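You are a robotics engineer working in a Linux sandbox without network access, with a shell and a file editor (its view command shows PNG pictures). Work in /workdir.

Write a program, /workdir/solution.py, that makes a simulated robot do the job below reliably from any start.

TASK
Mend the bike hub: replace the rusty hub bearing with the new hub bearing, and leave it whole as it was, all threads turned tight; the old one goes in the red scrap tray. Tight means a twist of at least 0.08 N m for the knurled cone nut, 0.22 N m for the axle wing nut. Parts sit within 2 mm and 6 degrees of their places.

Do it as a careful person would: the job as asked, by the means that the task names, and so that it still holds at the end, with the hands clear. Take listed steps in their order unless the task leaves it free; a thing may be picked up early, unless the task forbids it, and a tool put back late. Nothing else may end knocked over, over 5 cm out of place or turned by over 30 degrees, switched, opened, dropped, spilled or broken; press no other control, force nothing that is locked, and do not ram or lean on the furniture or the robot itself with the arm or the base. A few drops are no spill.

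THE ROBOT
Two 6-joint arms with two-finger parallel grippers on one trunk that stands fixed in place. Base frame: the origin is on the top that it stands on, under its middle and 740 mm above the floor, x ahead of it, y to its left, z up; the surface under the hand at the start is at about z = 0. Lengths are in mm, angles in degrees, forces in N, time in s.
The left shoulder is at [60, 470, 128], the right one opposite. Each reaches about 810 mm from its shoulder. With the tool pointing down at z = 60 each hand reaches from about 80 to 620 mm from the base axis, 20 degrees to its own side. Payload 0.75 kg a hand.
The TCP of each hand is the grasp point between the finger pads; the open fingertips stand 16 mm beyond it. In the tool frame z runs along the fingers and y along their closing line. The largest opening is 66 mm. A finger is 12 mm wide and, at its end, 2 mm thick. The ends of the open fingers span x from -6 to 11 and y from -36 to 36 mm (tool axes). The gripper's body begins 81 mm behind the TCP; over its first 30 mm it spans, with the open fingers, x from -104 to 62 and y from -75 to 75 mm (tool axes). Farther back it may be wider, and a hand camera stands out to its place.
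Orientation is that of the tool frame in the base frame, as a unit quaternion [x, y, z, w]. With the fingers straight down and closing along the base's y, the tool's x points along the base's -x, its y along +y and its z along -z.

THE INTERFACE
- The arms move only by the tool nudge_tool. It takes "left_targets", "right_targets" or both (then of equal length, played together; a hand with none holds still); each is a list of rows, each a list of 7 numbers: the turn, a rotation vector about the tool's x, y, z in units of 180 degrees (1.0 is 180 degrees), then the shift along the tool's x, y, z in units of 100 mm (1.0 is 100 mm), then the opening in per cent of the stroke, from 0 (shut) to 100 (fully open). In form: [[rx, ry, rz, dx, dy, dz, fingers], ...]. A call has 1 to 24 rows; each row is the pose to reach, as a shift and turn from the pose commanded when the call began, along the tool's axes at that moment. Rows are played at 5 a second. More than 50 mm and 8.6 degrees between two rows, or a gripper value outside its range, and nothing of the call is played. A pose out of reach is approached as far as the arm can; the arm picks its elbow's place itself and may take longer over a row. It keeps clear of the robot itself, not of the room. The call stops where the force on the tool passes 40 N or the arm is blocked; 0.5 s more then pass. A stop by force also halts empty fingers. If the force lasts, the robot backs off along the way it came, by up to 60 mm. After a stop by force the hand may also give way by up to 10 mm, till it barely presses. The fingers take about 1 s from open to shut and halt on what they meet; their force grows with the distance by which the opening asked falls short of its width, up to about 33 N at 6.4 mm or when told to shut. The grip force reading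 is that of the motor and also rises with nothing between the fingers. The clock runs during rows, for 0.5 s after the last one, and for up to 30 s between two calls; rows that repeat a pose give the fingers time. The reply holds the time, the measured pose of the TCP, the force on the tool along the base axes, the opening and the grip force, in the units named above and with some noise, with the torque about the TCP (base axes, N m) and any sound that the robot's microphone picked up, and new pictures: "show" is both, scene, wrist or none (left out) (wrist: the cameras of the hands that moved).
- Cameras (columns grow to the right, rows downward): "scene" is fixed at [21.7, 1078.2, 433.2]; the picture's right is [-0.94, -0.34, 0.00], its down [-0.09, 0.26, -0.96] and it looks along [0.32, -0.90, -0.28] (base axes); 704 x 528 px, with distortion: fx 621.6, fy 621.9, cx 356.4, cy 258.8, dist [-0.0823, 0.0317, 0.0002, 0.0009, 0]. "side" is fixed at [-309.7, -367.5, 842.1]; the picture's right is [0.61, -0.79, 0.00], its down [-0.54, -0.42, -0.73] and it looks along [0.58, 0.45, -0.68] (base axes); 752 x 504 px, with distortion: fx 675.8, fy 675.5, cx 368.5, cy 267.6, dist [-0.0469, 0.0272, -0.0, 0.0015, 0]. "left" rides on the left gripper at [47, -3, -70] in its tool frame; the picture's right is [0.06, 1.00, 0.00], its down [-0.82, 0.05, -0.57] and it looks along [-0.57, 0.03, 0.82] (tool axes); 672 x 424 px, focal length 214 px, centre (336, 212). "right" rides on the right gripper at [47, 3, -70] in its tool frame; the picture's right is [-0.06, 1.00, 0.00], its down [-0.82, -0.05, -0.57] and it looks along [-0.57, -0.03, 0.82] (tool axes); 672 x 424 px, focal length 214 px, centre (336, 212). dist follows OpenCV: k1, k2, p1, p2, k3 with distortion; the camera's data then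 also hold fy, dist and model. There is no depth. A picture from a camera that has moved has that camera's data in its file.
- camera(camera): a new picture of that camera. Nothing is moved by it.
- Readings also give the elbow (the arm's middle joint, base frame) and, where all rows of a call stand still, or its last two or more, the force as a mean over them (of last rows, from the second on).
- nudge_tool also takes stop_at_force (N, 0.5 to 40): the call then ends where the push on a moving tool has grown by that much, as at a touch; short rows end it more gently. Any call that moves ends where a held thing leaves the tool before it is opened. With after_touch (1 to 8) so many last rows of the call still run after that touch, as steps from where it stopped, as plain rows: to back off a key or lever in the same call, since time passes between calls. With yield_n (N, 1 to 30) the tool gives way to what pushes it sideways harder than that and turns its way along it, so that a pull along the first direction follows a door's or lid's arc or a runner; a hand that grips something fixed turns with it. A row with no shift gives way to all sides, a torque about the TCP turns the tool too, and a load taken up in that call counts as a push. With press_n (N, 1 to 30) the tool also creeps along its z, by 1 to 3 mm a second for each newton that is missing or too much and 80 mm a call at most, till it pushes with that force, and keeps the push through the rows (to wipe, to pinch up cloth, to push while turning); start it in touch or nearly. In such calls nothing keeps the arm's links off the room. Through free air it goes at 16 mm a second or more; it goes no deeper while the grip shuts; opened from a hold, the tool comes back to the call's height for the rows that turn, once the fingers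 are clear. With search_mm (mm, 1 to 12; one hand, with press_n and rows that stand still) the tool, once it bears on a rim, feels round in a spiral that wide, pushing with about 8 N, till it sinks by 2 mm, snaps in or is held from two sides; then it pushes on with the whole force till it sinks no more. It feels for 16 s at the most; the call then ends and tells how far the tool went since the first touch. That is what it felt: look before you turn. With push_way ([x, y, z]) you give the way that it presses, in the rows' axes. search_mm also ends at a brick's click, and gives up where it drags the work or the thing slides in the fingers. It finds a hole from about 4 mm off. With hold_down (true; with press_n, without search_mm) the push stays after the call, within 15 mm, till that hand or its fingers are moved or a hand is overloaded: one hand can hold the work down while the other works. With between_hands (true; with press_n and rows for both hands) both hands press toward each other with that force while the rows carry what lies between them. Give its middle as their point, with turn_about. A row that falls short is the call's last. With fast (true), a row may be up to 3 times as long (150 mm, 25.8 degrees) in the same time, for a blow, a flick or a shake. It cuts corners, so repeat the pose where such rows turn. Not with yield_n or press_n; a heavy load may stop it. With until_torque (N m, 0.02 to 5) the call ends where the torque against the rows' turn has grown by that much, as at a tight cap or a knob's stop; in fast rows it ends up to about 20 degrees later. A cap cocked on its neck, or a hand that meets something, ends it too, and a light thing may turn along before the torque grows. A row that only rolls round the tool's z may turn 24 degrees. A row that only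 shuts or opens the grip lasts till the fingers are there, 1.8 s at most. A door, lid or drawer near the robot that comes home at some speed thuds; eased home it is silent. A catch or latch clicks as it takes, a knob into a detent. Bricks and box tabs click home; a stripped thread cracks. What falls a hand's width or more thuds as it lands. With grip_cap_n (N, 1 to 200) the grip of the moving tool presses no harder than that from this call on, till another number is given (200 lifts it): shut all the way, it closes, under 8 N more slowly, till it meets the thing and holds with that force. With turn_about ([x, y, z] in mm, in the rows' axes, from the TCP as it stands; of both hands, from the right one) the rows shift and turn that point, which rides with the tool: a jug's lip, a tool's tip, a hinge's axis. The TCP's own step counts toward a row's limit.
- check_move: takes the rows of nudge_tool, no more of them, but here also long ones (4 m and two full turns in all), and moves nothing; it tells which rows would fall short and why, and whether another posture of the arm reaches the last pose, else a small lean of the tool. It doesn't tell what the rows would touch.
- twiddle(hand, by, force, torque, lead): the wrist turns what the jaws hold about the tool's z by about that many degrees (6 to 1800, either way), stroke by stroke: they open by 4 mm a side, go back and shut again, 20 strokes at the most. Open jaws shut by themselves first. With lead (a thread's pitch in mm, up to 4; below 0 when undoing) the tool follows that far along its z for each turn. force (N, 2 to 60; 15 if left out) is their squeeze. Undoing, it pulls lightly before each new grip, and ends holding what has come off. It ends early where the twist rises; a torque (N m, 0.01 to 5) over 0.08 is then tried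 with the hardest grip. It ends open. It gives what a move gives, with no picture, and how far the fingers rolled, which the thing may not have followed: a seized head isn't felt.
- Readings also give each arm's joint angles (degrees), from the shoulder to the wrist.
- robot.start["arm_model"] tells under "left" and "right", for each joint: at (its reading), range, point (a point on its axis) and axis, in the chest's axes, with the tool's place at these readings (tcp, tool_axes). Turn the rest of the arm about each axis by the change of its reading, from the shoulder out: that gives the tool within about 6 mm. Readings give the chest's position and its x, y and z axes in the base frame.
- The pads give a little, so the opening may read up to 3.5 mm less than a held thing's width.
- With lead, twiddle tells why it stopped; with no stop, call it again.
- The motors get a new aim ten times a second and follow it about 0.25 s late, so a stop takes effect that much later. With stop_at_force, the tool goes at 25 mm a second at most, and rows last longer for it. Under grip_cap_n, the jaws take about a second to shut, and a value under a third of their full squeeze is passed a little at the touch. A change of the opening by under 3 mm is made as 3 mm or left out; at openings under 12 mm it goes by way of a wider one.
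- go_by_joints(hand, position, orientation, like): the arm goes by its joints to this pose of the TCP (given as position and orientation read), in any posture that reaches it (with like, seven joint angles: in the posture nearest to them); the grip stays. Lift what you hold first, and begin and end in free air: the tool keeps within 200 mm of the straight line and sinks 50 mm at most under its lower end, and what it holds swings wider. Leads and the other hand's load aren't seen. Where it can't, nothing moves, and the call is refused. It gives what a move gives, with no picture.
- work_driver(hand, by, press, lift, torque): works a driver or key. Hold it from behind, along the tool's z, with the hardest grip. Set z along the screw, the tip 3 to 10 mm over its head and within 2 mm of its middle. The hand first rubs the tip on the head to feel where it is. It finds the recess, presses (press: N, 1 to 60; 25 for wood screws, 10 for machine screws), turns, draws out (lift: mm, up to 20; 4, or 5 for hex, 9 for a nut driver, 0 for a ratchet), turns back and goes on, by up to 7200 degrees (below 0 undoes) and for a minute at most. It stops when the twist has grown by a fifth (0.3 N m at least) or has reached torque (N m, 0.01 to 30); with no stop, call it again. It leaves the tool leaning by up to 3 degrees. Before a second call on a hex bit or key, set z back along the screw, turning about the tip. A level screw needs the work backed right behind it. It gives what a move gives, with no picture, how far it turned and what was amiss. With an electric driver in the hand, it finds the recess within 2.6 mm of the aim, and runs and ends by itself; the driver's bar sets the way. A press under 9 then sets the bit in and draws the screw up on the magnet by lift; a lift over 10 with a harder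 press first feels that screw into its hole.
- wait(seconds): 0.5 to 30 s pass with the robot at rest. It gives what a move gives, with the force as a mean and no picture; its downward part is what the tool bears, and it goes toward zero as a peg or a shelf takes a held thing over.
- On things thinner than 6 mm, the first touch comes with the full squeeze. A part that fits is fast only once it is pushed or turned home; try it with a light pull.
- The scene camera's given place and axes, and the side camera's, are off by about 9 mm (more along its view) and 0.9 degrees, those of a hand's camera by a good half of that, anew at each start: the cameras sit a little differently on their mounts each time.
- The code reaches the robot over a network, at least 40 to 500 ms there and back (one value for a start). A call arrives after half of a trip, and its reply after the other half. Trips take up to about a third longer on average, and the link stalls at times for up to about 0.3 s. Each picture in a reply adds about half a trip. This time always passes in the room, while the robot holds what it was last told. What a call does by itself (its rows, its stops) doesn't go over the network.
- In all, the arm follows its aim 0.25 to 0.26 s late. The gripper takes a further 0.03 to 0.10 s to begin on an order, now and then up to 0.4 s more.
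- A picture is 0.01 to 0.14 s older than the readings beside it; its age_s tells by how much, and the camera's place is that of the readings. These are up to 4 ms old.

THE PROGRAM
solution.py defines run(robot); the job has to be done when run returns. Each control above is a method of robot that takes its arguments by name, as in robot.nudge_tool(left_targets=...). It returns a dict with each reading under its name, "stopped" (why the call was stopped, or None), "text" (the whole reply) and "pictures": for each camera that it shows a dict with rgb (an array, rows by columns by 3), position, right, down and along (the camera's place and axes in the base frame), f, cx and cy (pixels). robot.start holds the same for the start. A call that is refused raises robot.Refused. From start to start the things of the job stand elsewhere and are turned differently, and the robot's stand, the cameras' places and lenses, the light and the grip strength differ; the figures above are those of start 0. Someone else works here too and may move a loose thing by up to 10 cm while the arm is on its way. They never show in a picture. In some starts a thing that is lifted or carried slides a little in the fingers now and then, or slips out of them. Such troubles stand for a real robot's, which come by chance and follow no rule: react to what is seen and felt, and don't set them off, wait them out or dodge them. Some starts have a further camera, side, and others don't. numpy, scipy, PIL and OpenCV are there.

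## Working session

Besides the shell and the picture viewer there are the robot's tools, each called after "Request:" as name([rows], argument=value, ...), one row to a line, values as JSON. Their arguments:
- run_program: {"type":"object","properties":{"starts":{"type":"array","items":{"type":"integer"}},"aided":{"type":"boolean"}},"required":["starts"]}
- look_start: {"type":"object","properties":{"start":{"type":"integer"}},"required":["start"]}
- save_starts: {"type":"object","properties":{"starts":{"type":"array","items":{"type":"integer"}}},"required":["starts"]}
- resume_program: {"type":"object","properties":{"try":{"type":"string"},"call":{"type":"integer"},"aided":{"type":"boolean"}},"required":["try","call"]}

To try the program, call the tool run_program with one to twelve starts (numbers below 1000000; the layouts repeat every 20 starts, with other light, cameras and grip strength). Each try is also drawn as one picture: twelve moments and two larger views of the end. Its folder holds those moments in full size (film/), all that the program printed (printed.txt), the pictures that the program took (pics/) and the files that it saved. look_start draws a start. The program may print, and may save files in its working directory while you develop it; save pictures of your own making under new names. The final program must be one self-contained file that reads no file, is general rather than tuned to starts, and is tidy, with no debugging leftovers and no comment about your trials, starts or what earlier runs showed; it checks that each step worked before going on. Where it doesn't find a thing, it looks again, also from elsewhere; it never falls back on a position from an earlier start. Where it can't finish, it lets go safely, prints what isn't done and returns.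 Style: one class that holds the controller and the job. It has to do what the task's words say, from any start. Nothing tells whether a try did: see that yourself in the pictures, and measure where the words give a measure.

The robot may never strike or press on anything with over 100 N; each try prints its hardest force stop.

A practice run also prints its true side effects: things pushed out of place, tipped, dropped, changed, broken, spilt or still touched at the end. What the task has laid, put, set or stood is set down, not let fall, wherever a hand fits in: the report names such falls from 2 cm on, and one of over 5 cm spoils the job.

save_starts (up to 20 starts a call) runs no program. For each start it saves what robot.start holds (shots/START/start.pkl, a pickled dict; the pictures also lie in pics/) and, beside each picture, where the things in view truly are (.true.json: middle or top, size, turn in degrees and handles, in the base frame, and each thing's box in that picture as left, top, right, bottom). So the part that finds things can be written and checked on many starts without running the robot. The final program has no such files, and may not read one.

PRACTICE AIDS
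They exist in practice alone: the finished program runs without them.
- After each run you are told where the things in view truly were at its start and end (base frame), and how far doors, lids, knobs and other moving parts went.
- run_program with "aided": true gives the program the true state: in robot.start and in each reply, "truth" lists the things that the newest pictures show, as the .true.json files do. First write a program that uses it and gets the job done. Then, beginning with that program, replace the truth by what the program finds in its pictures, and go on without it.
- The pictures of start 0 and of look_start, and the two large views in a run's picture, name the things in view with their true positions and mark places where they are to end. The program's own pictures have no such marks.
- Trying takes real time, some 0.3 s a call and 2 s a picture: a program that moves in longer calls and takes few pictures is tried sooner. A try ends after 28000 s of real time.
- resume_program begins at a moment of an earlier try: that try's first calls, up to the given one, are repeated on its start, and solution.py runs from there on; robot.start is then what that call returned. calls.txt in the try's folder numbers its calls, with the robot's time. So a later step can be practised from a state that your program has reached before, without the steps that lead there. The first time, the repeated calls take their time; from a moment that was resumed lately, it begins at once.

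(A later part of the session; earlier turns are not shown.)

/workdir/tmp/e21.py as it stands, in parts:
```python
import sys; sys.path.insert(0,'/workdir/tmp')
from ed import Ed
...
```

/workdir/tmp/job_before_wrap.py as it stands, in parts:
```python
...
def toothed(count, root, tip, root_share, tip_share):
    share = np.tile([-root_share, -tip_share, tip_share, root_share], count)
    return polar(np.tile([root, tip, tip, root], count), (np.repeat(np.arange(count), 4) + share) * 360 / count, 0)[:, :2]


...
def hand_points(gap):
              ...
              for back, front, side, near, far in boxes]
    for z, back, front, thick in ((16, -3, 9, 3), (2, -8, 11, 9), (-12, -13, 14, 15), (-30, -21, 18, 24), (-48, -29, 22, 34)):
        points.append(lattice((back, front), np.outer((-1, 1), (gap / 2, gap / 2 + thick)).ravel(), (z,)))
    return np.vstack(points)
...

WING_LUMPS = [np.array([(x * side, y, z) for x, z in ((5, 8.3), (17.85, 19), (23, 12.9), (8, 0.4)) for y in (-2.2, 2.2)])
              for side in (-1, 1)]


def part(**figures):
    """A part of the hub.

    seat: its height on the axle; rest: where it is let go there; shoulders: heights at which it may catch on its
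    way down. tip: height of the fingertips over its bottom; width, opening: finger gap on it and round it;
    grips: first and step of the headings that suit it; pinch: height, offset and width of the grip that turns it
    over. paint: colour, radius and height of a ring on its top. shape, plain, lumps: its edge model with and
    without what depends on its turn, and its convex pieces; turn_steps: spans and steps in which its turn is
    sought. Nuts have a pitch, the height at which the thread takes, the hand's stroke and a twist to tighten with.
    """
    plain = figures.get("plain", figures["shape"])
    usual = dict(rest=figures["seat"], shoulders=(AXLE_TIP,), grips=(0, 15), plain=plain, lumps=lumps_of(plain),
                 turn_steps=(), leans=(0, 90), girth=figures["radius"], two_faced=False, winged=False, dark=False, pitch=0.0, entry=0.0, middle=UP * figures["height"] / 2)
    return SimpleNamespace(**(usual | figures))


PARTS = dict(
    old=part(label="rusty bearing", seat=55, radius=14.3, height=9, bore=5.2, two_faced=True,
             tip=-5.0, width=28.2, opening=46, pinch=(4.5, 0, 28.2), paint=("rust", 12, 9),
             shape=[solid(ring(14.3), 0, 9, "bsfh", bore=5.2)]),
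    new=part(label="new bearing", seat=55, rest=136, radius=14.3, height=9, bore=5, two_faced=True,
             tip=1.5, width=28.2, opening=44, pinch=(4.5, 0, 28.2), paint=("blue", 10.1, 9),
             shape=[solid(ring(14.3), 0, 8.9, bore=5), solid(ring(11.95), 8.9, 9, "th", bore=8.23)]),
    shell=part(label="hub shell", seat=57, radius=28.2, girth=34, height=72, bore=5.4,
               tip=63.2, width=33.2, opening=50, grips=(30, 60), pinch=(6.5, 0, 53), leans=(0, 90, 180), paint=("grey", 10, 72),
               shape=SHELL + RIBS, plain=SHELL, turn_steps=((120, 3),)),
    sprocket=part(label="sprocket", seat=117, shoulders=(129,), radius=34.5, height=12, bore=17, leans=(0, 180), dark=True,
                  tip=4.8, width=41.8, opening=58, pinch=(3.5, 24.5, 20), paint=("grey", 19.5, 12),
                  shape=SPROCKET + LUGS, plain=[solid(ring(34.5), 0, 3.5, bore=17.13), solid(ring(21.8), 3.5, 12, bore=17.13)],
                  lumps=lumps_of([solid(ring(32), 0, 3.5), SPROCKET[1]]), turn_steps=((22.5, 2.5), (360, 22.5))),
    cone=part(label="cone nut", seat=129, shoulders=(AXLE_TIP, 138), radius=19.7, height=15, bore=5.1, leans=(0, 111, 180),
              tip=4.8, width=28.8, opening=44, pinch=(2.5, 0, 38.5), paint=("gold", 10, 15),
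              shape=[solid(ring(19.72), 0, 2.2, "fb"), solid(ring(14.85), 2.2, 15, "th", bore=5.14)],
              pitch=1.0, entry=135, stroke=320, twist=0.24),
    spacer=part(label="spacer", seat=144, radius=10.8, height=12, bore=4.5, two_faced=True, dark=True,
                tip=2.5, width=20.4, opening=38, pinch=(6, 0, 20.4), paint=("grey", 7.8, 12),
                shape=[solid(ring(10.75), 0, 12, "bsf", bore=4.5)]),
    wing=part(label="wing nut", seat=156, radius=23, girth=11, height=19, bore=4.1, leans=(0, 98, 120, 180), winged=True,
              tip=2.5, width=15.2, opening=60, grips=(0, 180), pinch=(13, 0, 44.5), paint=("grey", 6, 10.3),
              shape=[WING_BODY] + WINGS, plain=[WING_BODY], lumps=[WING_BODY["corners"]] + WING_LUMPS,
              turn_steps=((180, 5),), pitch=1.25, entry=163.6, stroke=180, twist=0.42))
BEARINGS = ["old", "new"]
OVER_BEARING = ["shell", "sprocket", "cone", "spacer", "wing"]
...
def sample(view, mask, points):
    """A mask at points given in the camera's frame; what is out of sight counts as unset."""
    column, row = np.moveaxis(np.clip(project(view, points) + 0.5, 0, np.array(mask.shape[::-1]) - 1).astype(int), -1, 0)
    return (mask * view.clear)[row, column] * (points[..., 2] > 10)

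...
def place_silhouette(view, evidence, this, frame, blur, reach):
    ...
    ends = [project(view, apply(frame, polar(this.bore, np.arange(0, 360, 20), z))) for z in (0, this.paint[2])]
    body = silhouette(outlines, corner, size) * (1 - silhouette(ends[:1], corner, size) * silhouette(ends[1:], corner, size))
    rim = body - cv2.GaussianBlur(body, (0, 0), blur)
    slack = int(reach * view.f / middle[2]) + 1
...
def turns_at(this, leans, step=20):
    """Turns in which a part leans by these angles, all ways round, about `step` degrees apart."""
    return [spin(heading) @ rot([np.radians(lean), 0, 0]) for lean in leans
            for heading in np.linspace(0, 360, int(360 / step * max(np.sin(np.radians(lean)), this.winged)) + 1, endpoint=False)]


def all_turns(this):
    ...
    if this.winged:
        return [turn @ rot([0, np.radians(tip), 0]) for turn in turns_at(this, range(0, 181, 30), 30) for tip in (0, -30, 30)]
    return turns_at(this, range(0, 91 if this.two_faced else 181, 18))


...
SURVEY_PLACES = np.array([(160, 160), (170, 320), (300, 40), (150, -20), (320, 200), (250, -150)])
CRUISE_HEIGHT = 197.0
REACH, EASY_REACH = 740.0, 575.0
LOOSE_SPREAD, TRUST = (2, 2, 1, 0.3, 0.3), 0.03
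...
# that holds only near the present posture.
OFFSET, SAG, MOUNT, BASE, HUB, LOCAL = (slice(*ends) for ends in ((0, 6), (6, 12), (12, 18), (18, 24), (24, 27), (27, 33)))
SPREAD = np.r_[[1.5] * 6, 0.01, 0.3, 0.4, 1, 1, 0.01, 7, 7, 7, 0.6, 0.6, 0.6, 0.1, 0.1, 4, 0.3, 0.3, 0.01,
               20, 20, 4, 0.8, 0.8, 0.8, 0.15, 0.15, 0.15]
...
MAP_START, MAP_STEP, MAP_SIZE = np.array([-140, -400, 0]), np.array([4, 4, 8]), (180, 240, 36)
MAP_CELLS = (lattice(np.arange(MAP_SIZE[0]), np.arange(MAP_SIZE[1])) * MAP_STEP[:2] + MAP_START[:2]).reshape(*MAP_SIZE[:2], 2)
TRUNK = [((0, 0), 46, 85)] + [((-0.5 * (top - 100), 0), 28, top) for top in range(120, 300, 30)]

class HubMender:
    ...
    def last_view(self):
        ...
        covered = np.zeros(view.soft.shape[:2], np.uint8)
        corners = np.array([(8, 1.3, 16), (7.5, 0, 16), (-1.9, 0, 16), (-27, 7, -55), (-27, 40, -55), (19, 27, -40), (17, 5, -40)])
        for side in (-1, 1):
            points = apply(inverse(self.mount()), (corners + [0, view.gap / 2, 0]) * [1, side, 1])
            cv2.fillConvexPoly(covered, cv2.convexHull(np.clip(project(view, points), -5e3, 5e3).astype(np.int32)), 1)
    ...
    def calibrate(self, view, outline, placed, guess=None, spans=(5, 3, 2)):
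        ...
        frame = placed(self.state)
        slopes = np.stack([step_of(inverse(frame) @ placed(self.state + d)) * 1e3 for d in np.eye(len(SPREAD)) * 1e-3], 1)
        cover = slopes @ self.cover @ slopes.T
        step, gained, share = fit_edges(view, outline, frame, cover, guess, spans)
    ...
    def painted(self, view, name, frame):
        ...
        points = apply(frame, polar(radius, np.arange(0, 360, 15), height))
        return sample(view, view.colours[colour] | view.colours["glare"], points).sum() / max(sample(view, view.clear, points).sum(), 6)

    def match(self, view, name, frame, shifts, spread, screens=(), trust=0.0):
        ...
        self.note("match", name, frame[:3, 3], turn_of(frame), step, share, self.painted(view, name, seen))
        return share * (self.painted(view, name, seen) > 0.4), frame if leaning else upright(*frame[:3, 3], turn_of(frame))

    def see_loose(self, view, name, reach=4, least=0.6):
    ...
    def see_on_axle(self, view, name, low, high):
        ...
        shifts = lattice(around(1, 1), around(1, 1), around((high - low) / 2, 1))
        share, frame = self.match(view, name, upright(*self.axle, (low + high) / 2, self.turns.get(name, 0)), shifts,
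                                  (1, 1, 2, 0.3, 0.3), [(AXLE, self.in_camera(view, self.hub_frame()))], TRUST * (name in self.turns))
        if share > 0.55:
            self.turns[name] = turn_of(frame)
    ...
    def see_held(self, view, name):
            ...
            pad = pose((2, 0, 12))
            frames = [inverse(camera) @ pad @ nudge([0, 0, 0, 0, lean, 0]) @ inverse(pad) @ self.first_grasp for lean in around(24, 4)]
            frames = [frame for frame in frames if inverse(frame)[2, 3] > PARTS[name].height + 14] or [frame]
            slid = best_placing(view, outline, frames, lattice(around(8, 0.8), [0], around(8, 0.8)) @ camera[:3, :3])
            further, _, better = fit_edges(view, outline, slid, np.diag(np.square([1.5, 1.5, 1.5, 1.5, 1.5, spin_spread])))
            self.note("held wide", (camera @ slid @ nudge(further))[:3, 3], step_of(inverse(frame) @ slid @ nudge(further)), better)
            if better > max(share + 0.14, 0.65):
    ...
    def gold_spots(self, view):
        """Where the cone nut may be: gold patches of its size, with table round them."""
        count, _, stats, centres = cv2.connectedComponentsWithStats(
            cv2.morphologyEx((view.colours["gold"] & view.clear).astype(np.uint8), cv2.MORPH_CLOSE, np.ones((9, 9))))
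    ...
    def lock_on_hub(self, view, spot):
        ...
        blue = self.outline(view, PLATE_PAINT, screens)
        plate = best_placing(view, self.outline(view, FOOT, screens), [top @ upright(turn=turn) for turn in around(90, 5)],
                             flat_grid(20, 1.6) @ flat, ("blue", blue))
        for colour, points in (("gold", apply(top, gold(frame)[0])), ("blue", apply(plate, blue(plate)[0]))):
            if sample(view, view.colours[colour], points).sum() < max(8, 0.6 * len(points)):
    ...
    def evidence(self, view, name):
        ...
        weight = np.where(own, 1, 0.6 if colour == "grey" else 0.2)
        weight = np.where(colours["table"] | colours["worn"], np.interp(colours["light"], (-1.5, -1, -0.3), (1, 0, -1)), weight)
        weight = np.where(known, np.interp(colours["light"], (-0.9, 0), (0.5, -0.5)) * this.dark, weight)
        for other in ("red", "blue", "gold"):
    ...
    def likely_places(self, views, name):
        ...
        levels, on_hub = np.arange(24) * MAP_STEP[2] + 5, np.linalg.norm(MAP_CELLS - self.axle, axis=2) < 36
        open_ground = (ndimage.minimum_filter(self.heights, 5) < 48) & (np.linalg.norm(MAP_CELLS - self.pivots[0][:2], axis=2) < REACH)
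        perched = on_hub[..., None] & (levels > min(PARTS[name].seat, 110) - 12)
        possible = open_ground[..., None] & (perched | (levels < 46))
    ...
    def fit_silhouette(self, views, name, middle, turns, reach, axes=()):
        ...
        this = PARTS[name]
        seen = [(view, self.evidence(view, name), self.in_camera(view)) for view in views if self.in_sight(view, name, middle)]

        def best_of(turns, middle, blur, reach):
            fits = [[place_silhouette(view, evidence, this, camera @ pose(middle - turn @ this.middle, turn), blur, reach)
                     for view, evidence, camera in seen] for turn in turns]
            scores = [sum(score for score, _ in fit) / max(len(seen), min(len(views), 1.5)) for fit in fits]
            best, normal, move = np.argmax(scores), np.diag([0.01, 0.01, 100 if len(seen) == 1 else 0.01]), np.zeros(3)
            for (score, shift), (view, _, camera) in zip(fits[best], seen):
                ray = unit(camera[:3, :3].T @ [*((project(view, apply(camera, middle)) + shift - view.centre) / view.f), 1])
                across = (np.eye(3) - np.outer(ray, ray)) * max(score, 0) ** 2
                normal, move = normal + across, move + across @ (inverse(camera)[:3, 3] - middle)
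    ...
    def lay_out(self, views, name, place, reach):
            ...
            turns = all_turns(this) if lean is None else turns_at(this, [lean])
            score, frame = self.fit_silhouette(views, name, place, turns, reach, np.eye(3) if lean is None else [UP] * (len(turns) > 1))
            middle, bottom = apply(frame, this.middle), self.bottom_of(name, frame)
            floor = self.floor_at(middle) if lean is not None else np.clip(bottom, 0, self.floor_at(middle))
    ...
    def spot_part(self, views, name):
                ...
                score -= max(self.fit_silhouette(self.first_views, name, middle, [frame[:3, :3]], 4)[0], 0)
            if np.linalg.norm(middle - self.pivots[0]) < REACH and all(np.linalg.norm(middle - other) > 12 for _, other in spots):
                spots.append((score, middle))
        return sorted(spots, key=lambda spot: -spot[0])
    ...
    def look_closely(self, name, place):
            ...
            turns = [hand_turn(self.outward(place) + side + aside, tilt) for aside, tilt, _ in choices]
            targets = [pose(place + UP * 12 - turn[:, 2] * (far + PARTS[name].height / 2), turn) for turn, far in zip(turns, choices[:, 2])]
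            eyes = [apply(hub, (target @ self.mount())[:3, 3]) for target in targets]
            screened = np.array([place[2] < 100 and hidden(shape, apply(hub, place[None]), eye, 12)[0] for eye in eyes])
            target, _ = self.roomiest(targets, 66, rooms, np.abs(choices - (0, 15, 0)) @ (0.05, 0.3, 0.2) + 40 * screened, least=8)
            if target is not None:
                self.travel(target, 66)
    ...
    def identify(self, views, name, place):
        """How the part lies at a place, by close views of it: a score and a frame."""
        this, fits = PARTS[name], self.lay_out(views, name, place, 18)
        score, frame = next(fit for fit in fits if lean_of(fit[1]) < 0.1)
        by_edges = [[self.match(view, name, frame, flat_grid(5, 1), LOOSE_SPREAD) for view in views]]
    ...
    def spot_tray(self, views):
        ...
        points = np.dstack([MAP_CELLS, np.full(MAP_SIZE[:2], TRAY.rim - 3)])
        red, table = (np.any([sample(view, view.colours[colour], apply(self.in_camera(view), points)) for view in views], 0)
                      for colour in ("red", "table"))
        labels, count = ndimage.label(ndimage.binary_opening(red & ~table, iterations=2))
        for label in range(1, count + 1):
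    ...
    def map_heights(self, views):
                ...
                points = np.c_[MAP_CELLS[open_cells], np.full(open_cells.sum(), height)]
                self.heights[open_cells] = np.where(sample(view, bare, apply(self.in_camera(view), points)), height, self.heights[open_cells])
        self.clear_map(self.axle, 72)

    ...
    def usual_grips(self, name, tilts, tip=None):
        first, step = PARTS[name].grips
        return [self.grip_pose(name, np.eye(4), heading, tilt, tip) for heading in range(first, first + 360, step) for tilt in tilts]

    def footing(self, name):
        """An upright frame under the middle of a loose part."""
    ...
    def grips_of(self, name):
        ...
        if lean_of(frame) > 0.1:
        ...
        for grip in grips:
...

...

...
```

```bash
cd /workdir && cat > tmp/e22.py <<'EOF'
import sys; sys.path.insert(0,'/workdir/tmp')
from ed import Ed
with Ed() as e:
    e.rep('''    return polar(np.tile([root, tip, tip, root], count), (np.repeat(np.arange(count), 4) + share) * 360 / count, 0)[:, :2]
''','''    angles = (np.repeat(np.arange(count), 4) + share) * 360 / count
    return polar(np.tile([root, tip, tip, root], count), angles, 0)[:, :2]
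''')
    e.rep('''    for z, back, front, thick in ((16, -3, 9, 3), (2, -8, 11, 9), (-12, -13, 14, 15), (-30, -21, 18, 24), (-48, -29, 22, 34)):
''','''    sections = [(16, -3, 9, 3), (2, -8, 11, 9), (-12, -13, 14, 15), (-30, -21, 18, 24), (-48, -29, 22, 34)]
    for z, back, front, thick in sections:
''')
    e.rep('''

WING_LUMPS = [np.array([(x * side, y, z) for x, z in ((5, 8.3), (17.85, 19), (23, 12.9), (8, 0.4)) for y in (-2.2, 2.2)])
              for side in (-1, 1)]
''','''WING_SECTION = [(5, 8.3), (17.85, 19), (23, 12.9), (8, 0.4)]
WING_LUMPS = [np.array([(x * side, y, z) for x, z in WING_SECTION for y in (-2.2, 2.2)]) for side in (-1, 1)]
''')
    e.between('def part(**figures):','BEARINGS = ["old", "new"]','''def part(**figures):
    """A part of the hub.

    On the axle: seat is its height there, rest is where it is let go, shoulders are where it may catch going down.
    In the hand: tip is the height of the fingertips over its bottom, width and opening are the finger gaps on it
    and round it, grips is the first of the headings that suit it and their step, and pinch is the height, offset
    and width of the grip that turns it over.
    On the table: leans are the angles at which it can lie, and a two_faced part is the same either way up.
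    In pictures: paint is the colour, radius and height of a ring on its top, girth is its thickest radius, shape
    and plain are its edge models with and without what depends on its turn, lumps are its convex pieces, and
    turn_steps are the spans and steps in which its turn is sought.
    A nut also has a pitch, the height of entry into the thread, the hand's stroke and the twist to tighten it with.
    """
    plain = figures.get("plain", figures["shape"])
    usual = dict(rest=figures["seat"], shoulders=(AXLE_TIP,), grips=(0, 15), leans=(0, 90), girth=figures["radius"],
                 plain=plain, lumps=lumps_of(plain), middle=UP * figures["height"] / 2, turn_steps=(),
                 two_faced=False, winged=False, dark=False, pitch=0.0, entry=0.0)
    return SimpleNamespace(**(usual | figures))


PARTS = dict(
    old=part(label="rusty bearing", seat=55, radius=14.3, height=9, bore=5.2, two_faced=True,
             tip=-5.0, width=28.2, opening=46, pinch=(4.5, 0, 28.2),
             paint=("rust", 12, 9), shape=[solid(ring(14.3), 0, 9, "bsfh", bore=5.2)]),
    new=part(label="new bearing", seat=55, rest=136, radius=14.3, height=9, bore=5, two_faced=True,
             tip=1.5, width=28.2, opening=44, pinch=(4.5, 0, 28.2),
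             paint=("blue", 10.1, 9),
             shape=[solid(ring(14.3), 0, 8.9, bore=5), solid(ring(11.95), 8.9, 9, "th", bore=8.23)]),
    shell=part(label="hub shell", seat=57, radius=28.2, height=72, bore=5.4, leans=(0, 90, 180),
               tip=63.2, width=33.2, opening=50, grips=(30, 60), pinch=(6.5, 0, 53),
               paint=("grey", 10, 72), girth=34, shape=SHELL + RIBS, plain=SHELL, turn_steps=((120, 3),)),
    sprocket=part(label="sprocket", seat=117, shoulders=(129,), radius=34.5, height=12, bore=17, leans=(0, 180),
                  tip=4.8, width=41.8, opening=58, pinch=(3.5, 24.5, 20),
                  paint=("grey", 19.5, 12), dark=True, shape=SPROCKET + LUGS, turn_steps=((22.5, 2.5), (360, 22.5)),
                  plain=[solid(ring(34.5), 0, 3.5, bore=17.13), solid(ring(21.8), 3.5, 12, bore=17.13)],
                  lumps=lumps_of([solid(ring(32), 0, 3.5), SPROCKET[1]])),
    cone=part(label="cone nut", seat=129, shoulders=(AXLE_TIP, 138), radius=19.7, height=15, bore=5.1,
              leans=(0, 111, 180), tip=4.8, width=28.8, opening=44, pinch=(2.5, 0, 38.5),
              paint=("gold", 10, 15),
              shape=[solid(ring(19.72), 0, 2.2, "fb"), solid(ring(14.85), 2.2, 15, "th", bore=5.14)],
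              pitch=1.0, entry=135, stroke=320, twist=0.24),
    spacer=part(label="spacer", seat=144, radius=10.8, height=12, bore=4.5, two_faced=True,
                tip=2.5, width=20.4, opening=38, pinch=(6, 0, 20.4),
                paint=("grey", 7.8, 12), dark=True, shape=[solid(ring(10.75), 0, 12, "bsf", bore=4.5)]),
    wing=part(label="wing nut", seat=156, radius=23, height=19, bore=4.1, leans=(0, 98, 120, 180), winged=True,
              tip=2.5, width=15.2, opening=60, grips=(0, 180), pinch=(13, 0, 44.5),
              paint=("grey", 6, 10.3), girth=11, shape=[WING_BODY] + WINGS, plain=[WING_BODY],
              lumps=[WING_BODY["corners"]] + WING_LUMPS, turn_steps=((180, 5),),
              pitch=1.25, entry=163.6, stroke=180, twist=0.42))
''')
    e.rep('''    column, row = np.moveaxis(np.clip(project(view, points) + 0.5, 0, np.array(mask.shape[::-1]) - 1).astype(int), -1, 0)
''','''    pixels = np.clip(project(view, points) + 0.5, 0, np.array(mask.shape[::-1]) - 1)
    column, row = np.moveaxis(pixels.astype(int), -1, 0)
''')
    e.rep('''    body = silhouette(outlines, corner, size) * (1 - silhouette(ends[:1], corner, size) * silhouette(ends[1:], corner, size))
''','''    hole = silhouette(ends[:1], corner, size) * silhouette(ends[1:], corner, size)
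    body = silhouette(outlines, corner, size) * (1 - hole)
''')
    e.rep('''    return [spin(heading) @ rot([np.radians(lean), 0, 0]) for lean in leans
            for heading in np.linspace(0, 360, int(360 / step * max(np.sin(np.radians(lean)), this.winged)) + 1, endpoint=False)]
''','''    counts = [int(360 / step * max(np.sin(np.radians(lean)), this.winged)) + 1 for lean in leans]
    return [spin(heading) @ rot([np.radians(lean), 0, 0]) for lean, count in zip(leans, counts)
            for heading in np.linspace(0, 360, count, endpoint=False)]
''')
    e.rep('''        return [turn @ rot([0, np.radians(tip), 0]) for turn in turns_at(this, range(0, 181, 30), 30) for tip in (0, -30, 30)]
''','''        return [turn @ rot([0, np.radians(tip), 0])
                for turn in turns_at(this, range(0, 181, 30), 30) for tip in (0, -30, 30)]
''')
    e.rep('''OFFSET, SAG, MOUNT, BASE, HUB, LOCAL = (slice(*ends) for ends in ((0, 6), (6, 12), (12, 18), (18, 24), (24, 27), (27, 33)))
''','''OFFSET, SAG, MOUNT = slice(0, 6), slice(6, 12), slice(12, 18)
BASE, HUB, LOCAL = slice(18, 24), slice(24, 27), slice(27, 33)
''')
    e.rep('''MAP_CELLS = (lattice(np.arange(MAP_SIZE[0]), np.arange(MAP_SIZE[1])) * MAP_STEP[:2] + MAP_START[:2]).reshape(*MAP_SIZE[:2], 2)
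''','''MAP_CELLS = np.moveaxis(np.indices(MAP_SIZE[:2]), 0, -1) * MAP_STEP[:2] + MAP_START[:2]
''')
    e.rep('''        corners = np.array([(8, 1.3, 16), (7.5, 0, 16), (-1.9, 0, 16), (-27, 7, -55), (-27, 40, -55), (19, 27, -40), (17, 5, -40)])
''','''        corners = np.array([(8, 1.3, 16), (7.5, 0, 16), (-1.9, 0, 16),
                            (-27, 7, -55), (-27, 40, -55), (19, 27, -40), (17, 5, -40)])
''')
    e.rep('''        slopes = np.stack([step_of(inverse(frame) @ placed(self.state + d)) * 1e3 for d in np.eye(len(SPREAD)) * 1e-3], 1)
''','''        changes = np.eye(len(SPREAD)) * 1e-3
        slopes = np.stack([step_of(inverse(frame) @ placed(self.state + change)) * 1e3 for change in changes], 1)
''')
    e.rep('''        return sample(view, view.colours[colour] | view.colours["glare"], points).sum() / max(sample(view, view.clear, points).sum(), 6)
''','''        coloured = sample(view, view.colours[colour] | view.colours["glare"], points)
        return coloured.sum() / max(sample(view, view.clear, points).sum(), 6)
''')
    e.rep('''        return share * (self.painted(view, name, seen) > 0.4), frame if leaning else upright(*frame[:3, 3], turn_of(frame))
''','''        fit = share * (self.painted(view, name, seen) > 0.4)
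        return fit, frame if leaning else upright(*frame[:3, 3], turn_of(frame))
''')
    e.rep('''        share, frame = self.match(view, name, upright(*self.axle, (low + high) / 2, self.turns.get(name, 0)), shifts,
                                  (1, 1, 2, 0.3, 0.3), [(AXLE, self.in_camera(view, self.hub_frame()))], TRUST * (name in self.turns))
''','''        screens, trust = [(AXLE, self.in_camera(view, self.hub_frame()))], TRUST * (name in self.turns)
        expected = upright(*self.axle, (low + high) / 2, self.turns.get(name, 0))
        share, frame = self.match(view, name, expected, shifts, (1, 1, 2, 0.3, 0.3), screens, trust)
''')
    e.rep('''            frames = [inverse(camera) @ pad @ nudge([0, 0, 0, 0, lean, 0]) @ inverse(pad) @ self.first_grasp for lean in around(24, 4)]
''','''            frames = [inverse(camera) @ pad @ nudge([0, 0, 0, 0, lean, 0]) @ inverse(pad) @ self.first_grasp
                      for lean in around(24, 4)]
''')
    e.rep('''            further, _, better = fit_edges(view, outline, slid, np.diag(np.square([1.5, 1.5, 1.5, 1.5, 1.5, spin_spread])))
''','''            further, _, better = fit_edges(view, outline, slid, np.diag(np.square([1.5] * 5 + [spin_spread])))
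''')
    e.rep('''        count, _, stats, centres = cv2.connectedComponentsWithStats(''','''        _, _, stats, centres = cv2.connectedComponentsWithStats(''')
    e.rep('''        plate = best_placing(view, self.outline(view, FOOT, screens), [top @ upright(turn=turn) for turn in around(90, 5)],
                             flat_grid(20, 1.6) @ flat, ("blue", blue))
''','''        turned = [top @ upright(turn=turn) for turn in around(90, 5)]
        plate = best_placing(view, self.outline(view, FOOT, screens), turned, flat_grid(20, 1.6) @ flat, ("blue", blue))
''')
    e.rep('''        weight = np.where(colours["table"] | colours["worn"], np.interp(colours["light"], (-1.5, -1, -0.3), (1, 0, -1)), weight)
''','''        shaded = np.interp(colours["light"], (-1.5, -1, -0.3), (1, 0, -1))
        weight = np.where(colours["table"] | colours["worn"], shaded, weight)
''')
    e.rep('''        open_ground = (ndimage.minimum_filter(self.heights, 5) < 48) & (np.linalg.norm(MAP_CELLS - self.pivots[0][:2], axis=2) < REACH)
''','''        in_reach = np.linalg.norm(MAP_CELLS - self.pivots[0][:2], axis=2) < REACH
        open_ground = (ndimage.minimum_filter(self.heights, 5) < 48) & in_reach
''')
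    e.rep('''        seen = [(view, self.evidence(view, name), self.in_camera(view)) for view in views if self.in_sight(view, name, middle)]
''','''        seen = [(view, self.evidence(view, name), self.in_camera(view))
                for view in views if self.in_sight(view, name, middle)]
''')
    e.rep('''            fits = [[place_silhouette(view, evidence, this, camera @ pose(middle - turn @ this.middle, turn), blur, reach)
                     for view, evidence, camera in seen] for turn in turns]
''','''            frames = [pose(middle - turn @ this.middle, turn) for turn in turns]
            fits = [[place_silhouette(view, evidence, this, camera @ frame, blur, reach)
                     for view, evidence, camera in seen] for frame in frames]
''')
    e.rep('''                ray = unit(camera[:3, :3].T @ [*((project(view, apply(camera, middle)) + shift - view.centre) / view.f), 1])
''','''                pixel = project(view, apply(camera, middle)) + shift
                ray = unit(camera[:3, :3].T @ [*((pixel - view.centre) / view.f), 1])
''')
    e.rep('''            score, frame = self.fit_silhouette(views, name, place, turns, reach, np.eye(3) if lean is None else [UP] * (len(turns) > 1))
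''','''            axes = np.eye(3) if lean is None else [UP] * (len(turns) > 1)
            score, frame = self.fit_silhouette(views, name, place, turns, reach, axes)
''')
    e.rep('''            if np.linalg.norm(middle - self.pivots[0]) < REACH and all(np.linalg.norm(middle - other) > 12 for _, other in spots):
''','''            apart = all(np.linalg.norm(middle - other) > 12 for _, other in spots)
            if apart and np.linalg.norm(middle - self.pivots[0]) < REACH:
''')
    e.rep('''            targets = [pose(place + UP * 12 - turn[:, 2] * (far + PARTS[name].height / 2), turn) for turn, far in zip(turns, choices[:, 2])]
''','''            targets = [pose(place + UP * 12 - turn[:, 2] * (far + PARTS[name].height / 2), turn)
                       for turn, far in zip(turns, choices[:, 2])]
''')
    e.rep('''            target, _ = self.roomiest(targets, 66, rooms, np.abs(choices - (0, 15, 0)) @ (0.05, 0.3, 0.2) + 40 * screened, least=8)
''','''            costs = np.abs(choices - (0, 15, 0)) @ (0.05, 0.3, 0.2) + 40 * screened
            target, _ = self.roomiest(targets, 66, rooms, costs, least=8)
''')
    e.rep('''        this, fits = PARTS[name], self.lay_out(views, name, place, 18)
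''','''        fits = self.lay_out(views, name, place, 18)
''')
    e.rep('''        red, table = (np.any([sample(view, view.colours[colour], apply(self.in_camera(view), points)) for view in views], 0)
                      for colour in ("red", "table"))
''','''        seen = [(view, apply(self.in_camera(view), points)) for view in views]
        red, table = (np.any([sample(view, view.colours[colour], there) for view, there in seen], 0)
                      for colour in ("red", "table"))
''')
    e.rep('''                self.heights[open_cells] = np.where(sample(view, bare, apply(self.in_camera(view), points)), height, self.heights[open_cells])
''','''                free = sample(view, bare, apply(self.in_camera(view), points))
                self.heights[open_cells] = np.where(free, height, self.heights[open_cells])
''')
    e.rep('''        return [self.grip_pose(name, np.eye(4), heading, tilt, tip) for heading in range(first, first + 360, step) for tilt in tilts]
''','''        return [self.grip_pose(name, np.eye(4), heading, tilt, tip)
                for heading in range(first, first + 360, step) for tilt in tilts]
''')
    e.rep('''            grips += [SimpleNamespace(kind="turning", tool=pose(UP * height, hand_turn(heading, tilt)) @ pose((-2.5, offset, -11)),
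                                      width=width, opening=min(1.4 * width, width + 16, 66), cost=8)
                      for heading in ((90, 270) if this.winged else range(0, 360, 15)) for tilt in range(-180, 180, 5)]
''','''            tools = [pose(UP * height, hand_turn(heading, tilt)) @ pose((-2.5, offset, -11))
                     for heading in ((90, 270) if this.winged else range(0, 360, 15)) for tilt in range(-180, 180, 5)]
            opening = min(1.4 * width, width + 16, 66)
            grips += [SimpleNamespace(kind="turning", tool=tool, width=width, opening=opening, cost=8) for tool in tools]
''')
    e.rep('''            grip.cost += 0.25 * slant + 2 * max(slant - 46, 0) + 4 * (grip.tool[2, 0] > 0.01) + 12 * (slant > 3 and this.pitch > 0)
''','''            grip.cost += 0.25 * slant + 2 * max(slant - 46, 0) + 4 * (grip.tool[2, 0] > 0.01)
            grip.cost += 12 * (slant > 3 and this.pitch > 0)
''')
    e.rep('''                grips.append(SimpleNamespace(kind="rough", tool=tool, width=5, opening=min(span + 12, 66), cost=0.25 * abs(tilt)))
''','''                opening = min(span + 12, 66)
                grips.append(SimpleNamespace(kind="rough", tool=tool, width=5, opening=opening, cost=0.25 * abs(tilt)))
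''')
    e.rep('''        rooms = self.room_map([name] + ["tray"] * bool(self.over_tray(frame[:3, 3])) + ["hub"] * bool(frame[2, 3] > 110))
''','''        under = ["tray"] * bool(self.over_tray(frame[:3, 3])) + ["hub"] * bool(frame[2, 3] > 110)
        rooms = self.room_map([name] + under)
''')
    e.rep('''            target, room = self.roomiest(targets, [grip.opening for grip in chosen], rooms, [grip.cost for grip in chosen], least=least)
''','''            openings, costs = [grip.opening for grip in chosen], [grip.cost for grip in chosen]
            target, _ = self.roomiest(targets, openings, rooms, costs, least=least)
''')
    e.rep('180 - lean_of(grip.tool), room)','180 - lean_of(grip.tool), _)')
    e.rep('''                target, clear = self.roomiest([pose(spots[index]) @ frame for frame in stance], PARTS[self.held].opening, rooms)
''','''                targets = [pose(spots[index]) @ frame for frame in stance]
                target, clear = self.roomiest(targets, PARTS[self.held].opening, rooms)
''')
    e.rep('''        """Looks, and makes sure that the part is still in the fingers. The view tells whether its seat there is known."""
''','''        """Looks, and makes sure that the part is still in the fingers. The view tells whether its seat is known."""
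''')
    e.rep('''        view.sure = abs(self.width - PARTS[self.held].width) < 4.5 and self.slant < 50 and self.see_held(view, self.held)
''','''        usual = abs(self.width - PARTS[self.held].width) < 4.5 and self.slant < 50
        view.sure = usual and self.see_held(view, self.held)
''')
    e.rep('''            return (self.loose[name] if this.grips[1] > 15 else pose(self.loose[name][:3, 3], first[:3, :3])) @ grip.tool
''','''            frame = self.loose[name]
            return (frame if this.grips[1] > 15 else pose(frame[:3, 3], first[:3, :3])) @ grip.tool
''')
    e.rep('''        self.grip(name, self.footing(name) if grip.kind == "rough" else self.loose[name], None if stands else grip.width)
''','''        frame = self.footing(name) if grip.kind == "rough" else self.loose[name]
        self.grip(name, frame, None if stands else grip.width)
''')
    e.rep('''            if self.see_loose(self.set_down(min(choices, key=lambda frame: np.abs(miss_of(frame, target)[3:]).sum())), name, 6, 0.7):
''','''            nearest = min(choices, key=lambda frame: np.abs(miss_of(frame, target)[3:]).sum())
            if self.see_loose(self.set_down(nearest), name, 6, 0.7):
''')
    e.rep('''        target, room = self.roomiest(targets, 40, self.room_map(["tray"]))''','''        target, _ = self.roomiest(targets, 40, self.room_map(["tray"]))''')
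    e.rep('''turn_of(target), room)
        place = target @ self.grasp''','''turn_of(target), _)
        place = target @ self.grasp''')
    e.rep('''        if sample(view, view.colours["table"], floor).mean() > 0.1 or not sample(view, view.colours["red"], floor).any():
''','''        table, red = (sample(view, view.colours[colour], floor) for colour in ("table", "red"))
        if table.mean() > 0.1 or not red.any():
''')
    e.rep('''            best, room = self.roomiest(targets, this.opening, self.room_map(["hub"]), [-0.4 * tilt_of(t) for t in targets], moves)
''','''            costs = [-0.4 * tilt_of(target) for target in targets]
            best, _ = self.roomiest(targets, this.opening, self.room_map(["hub"]), costs, moves)
''')
    e.rep('self.note("grip", name, heading, tilt, room)','self.note("grip", name, heading, tilt, _)')
    e.rep('''                path += self.line(foot @ upright(z=height + climb * step / 16, turn=turn) @ inverse(foot) @ start, path[-1])[-1:]
''','''                target = foot @ upright(z=height + climb * step / 16, turn=turn) @ inverse(foot) @ start
                path += self.line(target, path[-1])[-1:]
''')
    e.rep('''        self.go(pose((*self.axle, AXLE_TIP + 25) - self.tool[:3, :3] @ self.grasp[:3, 3], self.tool[:3, :3]), 8, free=False)
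''','''        turn = self.tool[:3, :3]
        self.go(pose((*self.axle, AXLE_TIP + 25) - turn @ self.grasp[:3, 3], turn), 8, free=False)
''')
    e.rep('''        for side, tilt, back, height in ((100, 0, 0, 300), (70, 25, 55, 205), (0, 25, 55, 200), (-70, 25, 55, 200), (-110, 0, 0, 300)):
            views.append(self.look_at_hub(side, tilt, back, height))
''','''        for side, tilt, back, height in HUB_VIEWS:
            views.append(self.look_at_hub(side, tilt, back, height))
''')
    e.rep('''CRUISE_HEIGHT = 197.0
''','''HUB_VIEWS = [(100, 0, 0, 300), (70, 25, 55, 205), (0, 25, 55, 200), (-70, 25, 55, 200), (-110, 0, 0, 300)]
CRUISE_HEIGHT = 197.0
''')
EOF
python3 tmp/e22.py && python3 build.py tmp/built.py && python3 tmp/lint.py tmp/built.py; awk 'length>120 && $0 !~ /self.note\(/ {print NR": "$0}' dev/job.py; sed -n 262,272p dev/job.py
python3 - <<'EOF'
import sys,importlib.util,numpy as np
def load(p,n):
    s=importlib.util.spec_from_file_location(n,p); m=importlib.util.module_from_spec(s); s.loader.exec_module(m); return m
a=load('/workdir/tmp/job_before_wrap.py','a'); b=load('/workdir/dev/job.py','b')
print(np.array_equal(a.MAP_CELLS,b.MAP_CELLS), a.MAP_CELLS.dtype,b.MAP_CELLS.dtype, b.MAP_CELLS.flags['C_CONTIGUOUS'])
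def same(x,y):
    if isinstance(x,dict): return x.keys()==y.keys() and all(same(x[k],y[k]) for k in x)
    if isinstance(x,(list,tuple)): return len(x)==len(y) and all(same(i,j) for i,j in zip(x,y))
    return np.array_equal(x,y)
for k in a.PARTS: print(k,same(vars(a.PARTS[k]),vars(b.PARTS[k])), same(a.all_turns(a.PARTS[k]),b.all_turns(b.PARTS[k])))
EOF
```

```text
2015 lines; over 120: 1 over 130: 0
unused function run
unused function __init__
never read []
unknown attrs []
1359:             grips += [SimpleNamespace(kind="turning", tool=tool, width=width, opening=opening, cost=8) for tool in tools]
        for middle in (30, 150, 270) for side in (-1, 1)]
WING_BODY = solid(ring(8.63), 0, 10.3, "th", taper=0.915, bore=4.15)
WINGS = [body for side in (-1, 1) for body in (
    wire(np.array([(7.4, 2.2, 10.3), (17.85, 2.2, 19), (17.85, -2.2, 19), (7.4, -2.2, 10.3)]) * [side, 1, 1], 5),
    solid(oblong(2.5, 2.2, (side * 10.5, 0)), 3, 10.8), solid(oblong(5, 2.2, (side * 18, 0)), 8, 15))]
WING_SECTION = [(5, 8.3), (17.85, 19), (23, 12.9), (8, 0.4)]
WING_LUMPS = [np.array([(x * side, y, z) for x, z in WING_SECTION for y in (-2.2, 2.2)]) for side in (-1, 1)]


def part(**figures):
    """A part of the hub.
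True int64 int64 False
old True True
new True True
shell True True
sprocket True True
cone True True
spacer True True
wing True True
```

```bash
cd /workdir && cat > tmp/e23.py <<'EOF'
import sys; sys.path.insert(0,'/workdir/tmp')
from ed import Ed
with Ed() as e:
    e.rep('np.moveaxis(np.indices(MAP_SIZE[:2]), 0, -1) *','np.dstack(np.indices(MAP_SIZE[:2])) *')
    e.rep('''            grips += [SimpleNamespace(kind="turning", tool=tool, width=width, opening=opening, cost=8) for tool in tools]
''','''            grips += [SimpleNamespace(kind="turning", tool=tool, width=width, opening=opening, cost=8)
                      for tool in tools]
''')
EOF
python3 tmp/e23.py && python3 build.py tmp/built.py && python3 tmp/lint.py tmp/built.py; python3 -c "
import sys; sys.path.insert(0,'dev'); import job; print(job.MAP_CELLS.flags['C_CONTIGUOUS'], job.MAP_CELLS[3,5], job.MAP_CELLS.shape)"; cat dev/rig.py | head -80; (time timeout 500 python3 tmp/t_cov.py 8) 2>&1 | tail -8
```

```text
2016 lines; over 120: 0 over 130: 0
unused function run
unused function __init__
never read []
unknown attrs []
True [-128 -380] (180, 240, 2)
import os, pickle, time, cv2, numpy as np, traceback, sys
np.set_printoptions(precision=2, suppress=True, linewidth=220)
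import job
from job import *
class Spy:
    def __init__(s, robot, n=0): s._r=robot; s.n=n; s.start=robot.start; s.Refused=robot.Refused; s.log=[]; s.f=open('trace.txt','w'); s.notes=open('notes.txt','w') if hasattr(robot,'nudge_tool') else sys.stdout; s.t0=time.time()
    def __getattr__(s,k):
        fn=getattr(s._r,k)
        def call(**kw):
            r=fn(**kw); s.n+=1
            s.log.append((s.n,k,kw,{a:b for a,b in r.items() if a!='pictures'}))
            if 'left_position' in r:
                extra=[l for l in r['text'].split('\n') if not l.startswith(('t:','left_','right_','chest','left joints','right joints','stops so'))]
                s.f.write(f"{s.n} {k} t={r['t']} w={time.time()-s.t0:.0f} {({a:(len(b) if 'targets' in a else b) for a,b in kw.items()})} p={r['left_position']} F={r['left_wrist_force']} M={r['left_moment']} gap={r['left_finger_gap']},{r['left_gripper_force']} q={r['left_joint angles']} {extra}\n"); s.f.flush()
            else: s.f.write(f"{s.n} {k} {r}\n")
            return r
        return call
def overlay(rgb,drawn,scale=3,box=(196,0,476,300)):
    x0,y0,x1,y1=box
    im=cv2.resize(np.ascontiguousarray(rgb[y0:y1,x0:x1,::-1]),None,fx=scale,fy=scale,interpolation=cv2.INTER_CUBIC)
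    for px,m in drawn:
        for p,g in zip(px,m): cv2.circle(im,tuple(np.clip(np.round(((p-[x0,y0]+.5)*scale-.5)*4),-1e5,1e5).astype(int).tolist()),4,(0,255,255) if g else (255,0,255),-1,cv2.LINE_AA,2)
    return im
def fmt(a):
    if isinstance(a,(float,np.floating)): return '%.2f'%a
    if isinstance(a,tuple) and a and isinstance(a[0],float): return str(np.array(a))
    return str(a)
class Dev(HubMender):
    quiet=False
    def __init__(s,robot):
        s.views=[]
        if robot.start['t']>0:
            d=pickle.load(open(open('/workdir/resume.txt').read().strip(),'rb')); n=d.pop('_n'); d.setdefault('aimed',d.pop('aim',None)); s.__dict__.update(d); s.robot=Spy(robot,n); s.resumed=True; s.revive(); s.first_views=first_views(views_of(open('/workdir/resume.txt').read().split('/')[-2])); print('resumed at',n,robot.start['t'],s.reply['t'])
        else:
            s.resumed=False; HubMender.__init__(s,Spy(robot))
    def revive(s):
        if 'steps' in s.__dict__: s.steps=[('discard' if a=='check_scrap' else a,b) for a,b in s.steps]
        s.__dict__.setdefault('width',0); s.__dict__.setdefault('first_turns',dict(shell=0,sprocket=0)); s.__dict__.setdefault('doubted',[]); s.__dict__.setdefault('last_place',None)
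        if s.__dict__.get('fixed_rooms','old')=='old' and s.heights is not None: s.raise_overhangs()
        s.fixed_rooms=s.room_map(['hub']+list(s.loose)) if s.heights is not None else None; s.__dict__.setdefault('failures',0)
    def note(s,*a):
        if not s.quiet: print(f"[{getattr(s.robot,'n','')}]",*[fmt(x) for x in a],flush=True,file=s.robot.notes if isinstance(s.robot,Spy) else sys.stdout)
    def last_view(s):
        v=HubMender.last_view(s); v.drawn=[]
        s.views.append(dict(n=getattr(s.robot,'n',0),snap=s.snapshot(),drawn=v.drawn,picture={k:s.reply['pictures']['left'][k] for k in ('rgb','f','cx','cy')})); return v
    def snapshot(s):
        d={k:v for k,v in s.__dict__.items() if k not in ('robot','views','resumed','first_views')}; d['reply']={k:v for k,v in s.reply.items() if k not in('pictures',)}; d['_n']=getattr(s.robot,'n',0)
        d['fixed_rooms']=None if d.get('fixed_rooms') is None else 'yes'
        if d.get('heights') is not None: d['heights']=d['heights'].astype(np.int16)
        return pickle.dumps(d)
    def mark(s,name):
        open(f'mark_{s.robot.n}.pkl','wb').write(s.snapshot()); s.note('MARK',name,s.robot.n,'t',s.reply['t'],'wall %.0f'%(time.time()-s.robot.t0),'cpu %.0f'%time.process_time())
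    def remove(s,name): s.mark('remove '+name); return HubMender.remove(s,name)
    def install(s,name): s.mark('install '+name); return HubMender.install(s,name)
    def dump(s):
        if s.resumed: s.views=[v for v in views_of(open('/workdir/resume.txt').read().split('/')[-2]) if pickle.loads(v['snap'])['heights'] is None]+s.views
        for v in s.views: v['picture']=dict(v['picture'],rgb=cv2.imencode('.png',v['picture']['rgb'])[1])
        pickle.dump(s.views,open('views.pkl','wb')); pickle.dump(s.robot.log,open('log.pkl','wb'))
def views_of(run):
    import glob
    V=pickle.load(open(sorted(glob.glob(f'/workdir/runs/{run}*'),key=len)[0]+'/views.pkl','rb'))
    for v in V: v['picture']['rgb']=cv2.imdecode(v['picture']['rgb'],1)
    return V
def first_views(V):
    out=[]
    for v in [v for v in V if pickle.loads(v['snap'])['heights'] is None and v['n']>0][-6:]:
        c=Dev.__new__(Dev); c.__dict__.update(pickle.loads(v['snap'])); c.reply['pictures']={'left':v['picture']}; w=HubMender.last_view(c); w.drawn=[]; out.append(w)
    return out
def restore(v,c=None):
    """controller and view as at the time of a picture; with c given, only its readings are replaced"""
    d=pickle.loads(v['snap'])
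    if c is None:
        c=Dev.__new__(Dev); c.__dict__.update(d); c.views=[]; c.robot=SimpleNamespace(n=v['n'],check_move=lambda **k:{'text':''}); c.revive()
    else: c.reply=d['reply']; c.joints=d['joints']; c.robot.n=v['n']
    c.reply['pictures']={'left':v['picture']}
    return c
class Dropper(Dev):
    """practice only: lets each part fall once per step, to exercise the recovery"""
    phases=('remove','install'); names=None; seed=0
    def note(s,*a):
start106 spacer 90 [280, 55] 59 469 NONE 0.0
start111 old 90 [196, 143] 33 354 rough -2.8
start104 wing 0 [279, 161] 78 378 rough -1.1
start111 wing 0 [14, -92] 285 563 rough -2.3

real	0m22.148s
user	0m38.913s
sys	0m1.716s
```

```bash
cd /workdir && ./freeze.sh Dev && cat solution.py
```

```text
import sys; sys.path.insert(0,'/workdir/frozen')
from rig import *
def run(robot):
    c=Dev(robot)
    try:
        c.mend(); print('done')
    except Exception as e: traceback.print_exc(file=c.robot.notes); print('FAILED',c.robot.n,e)
    finally: c.dump()
```

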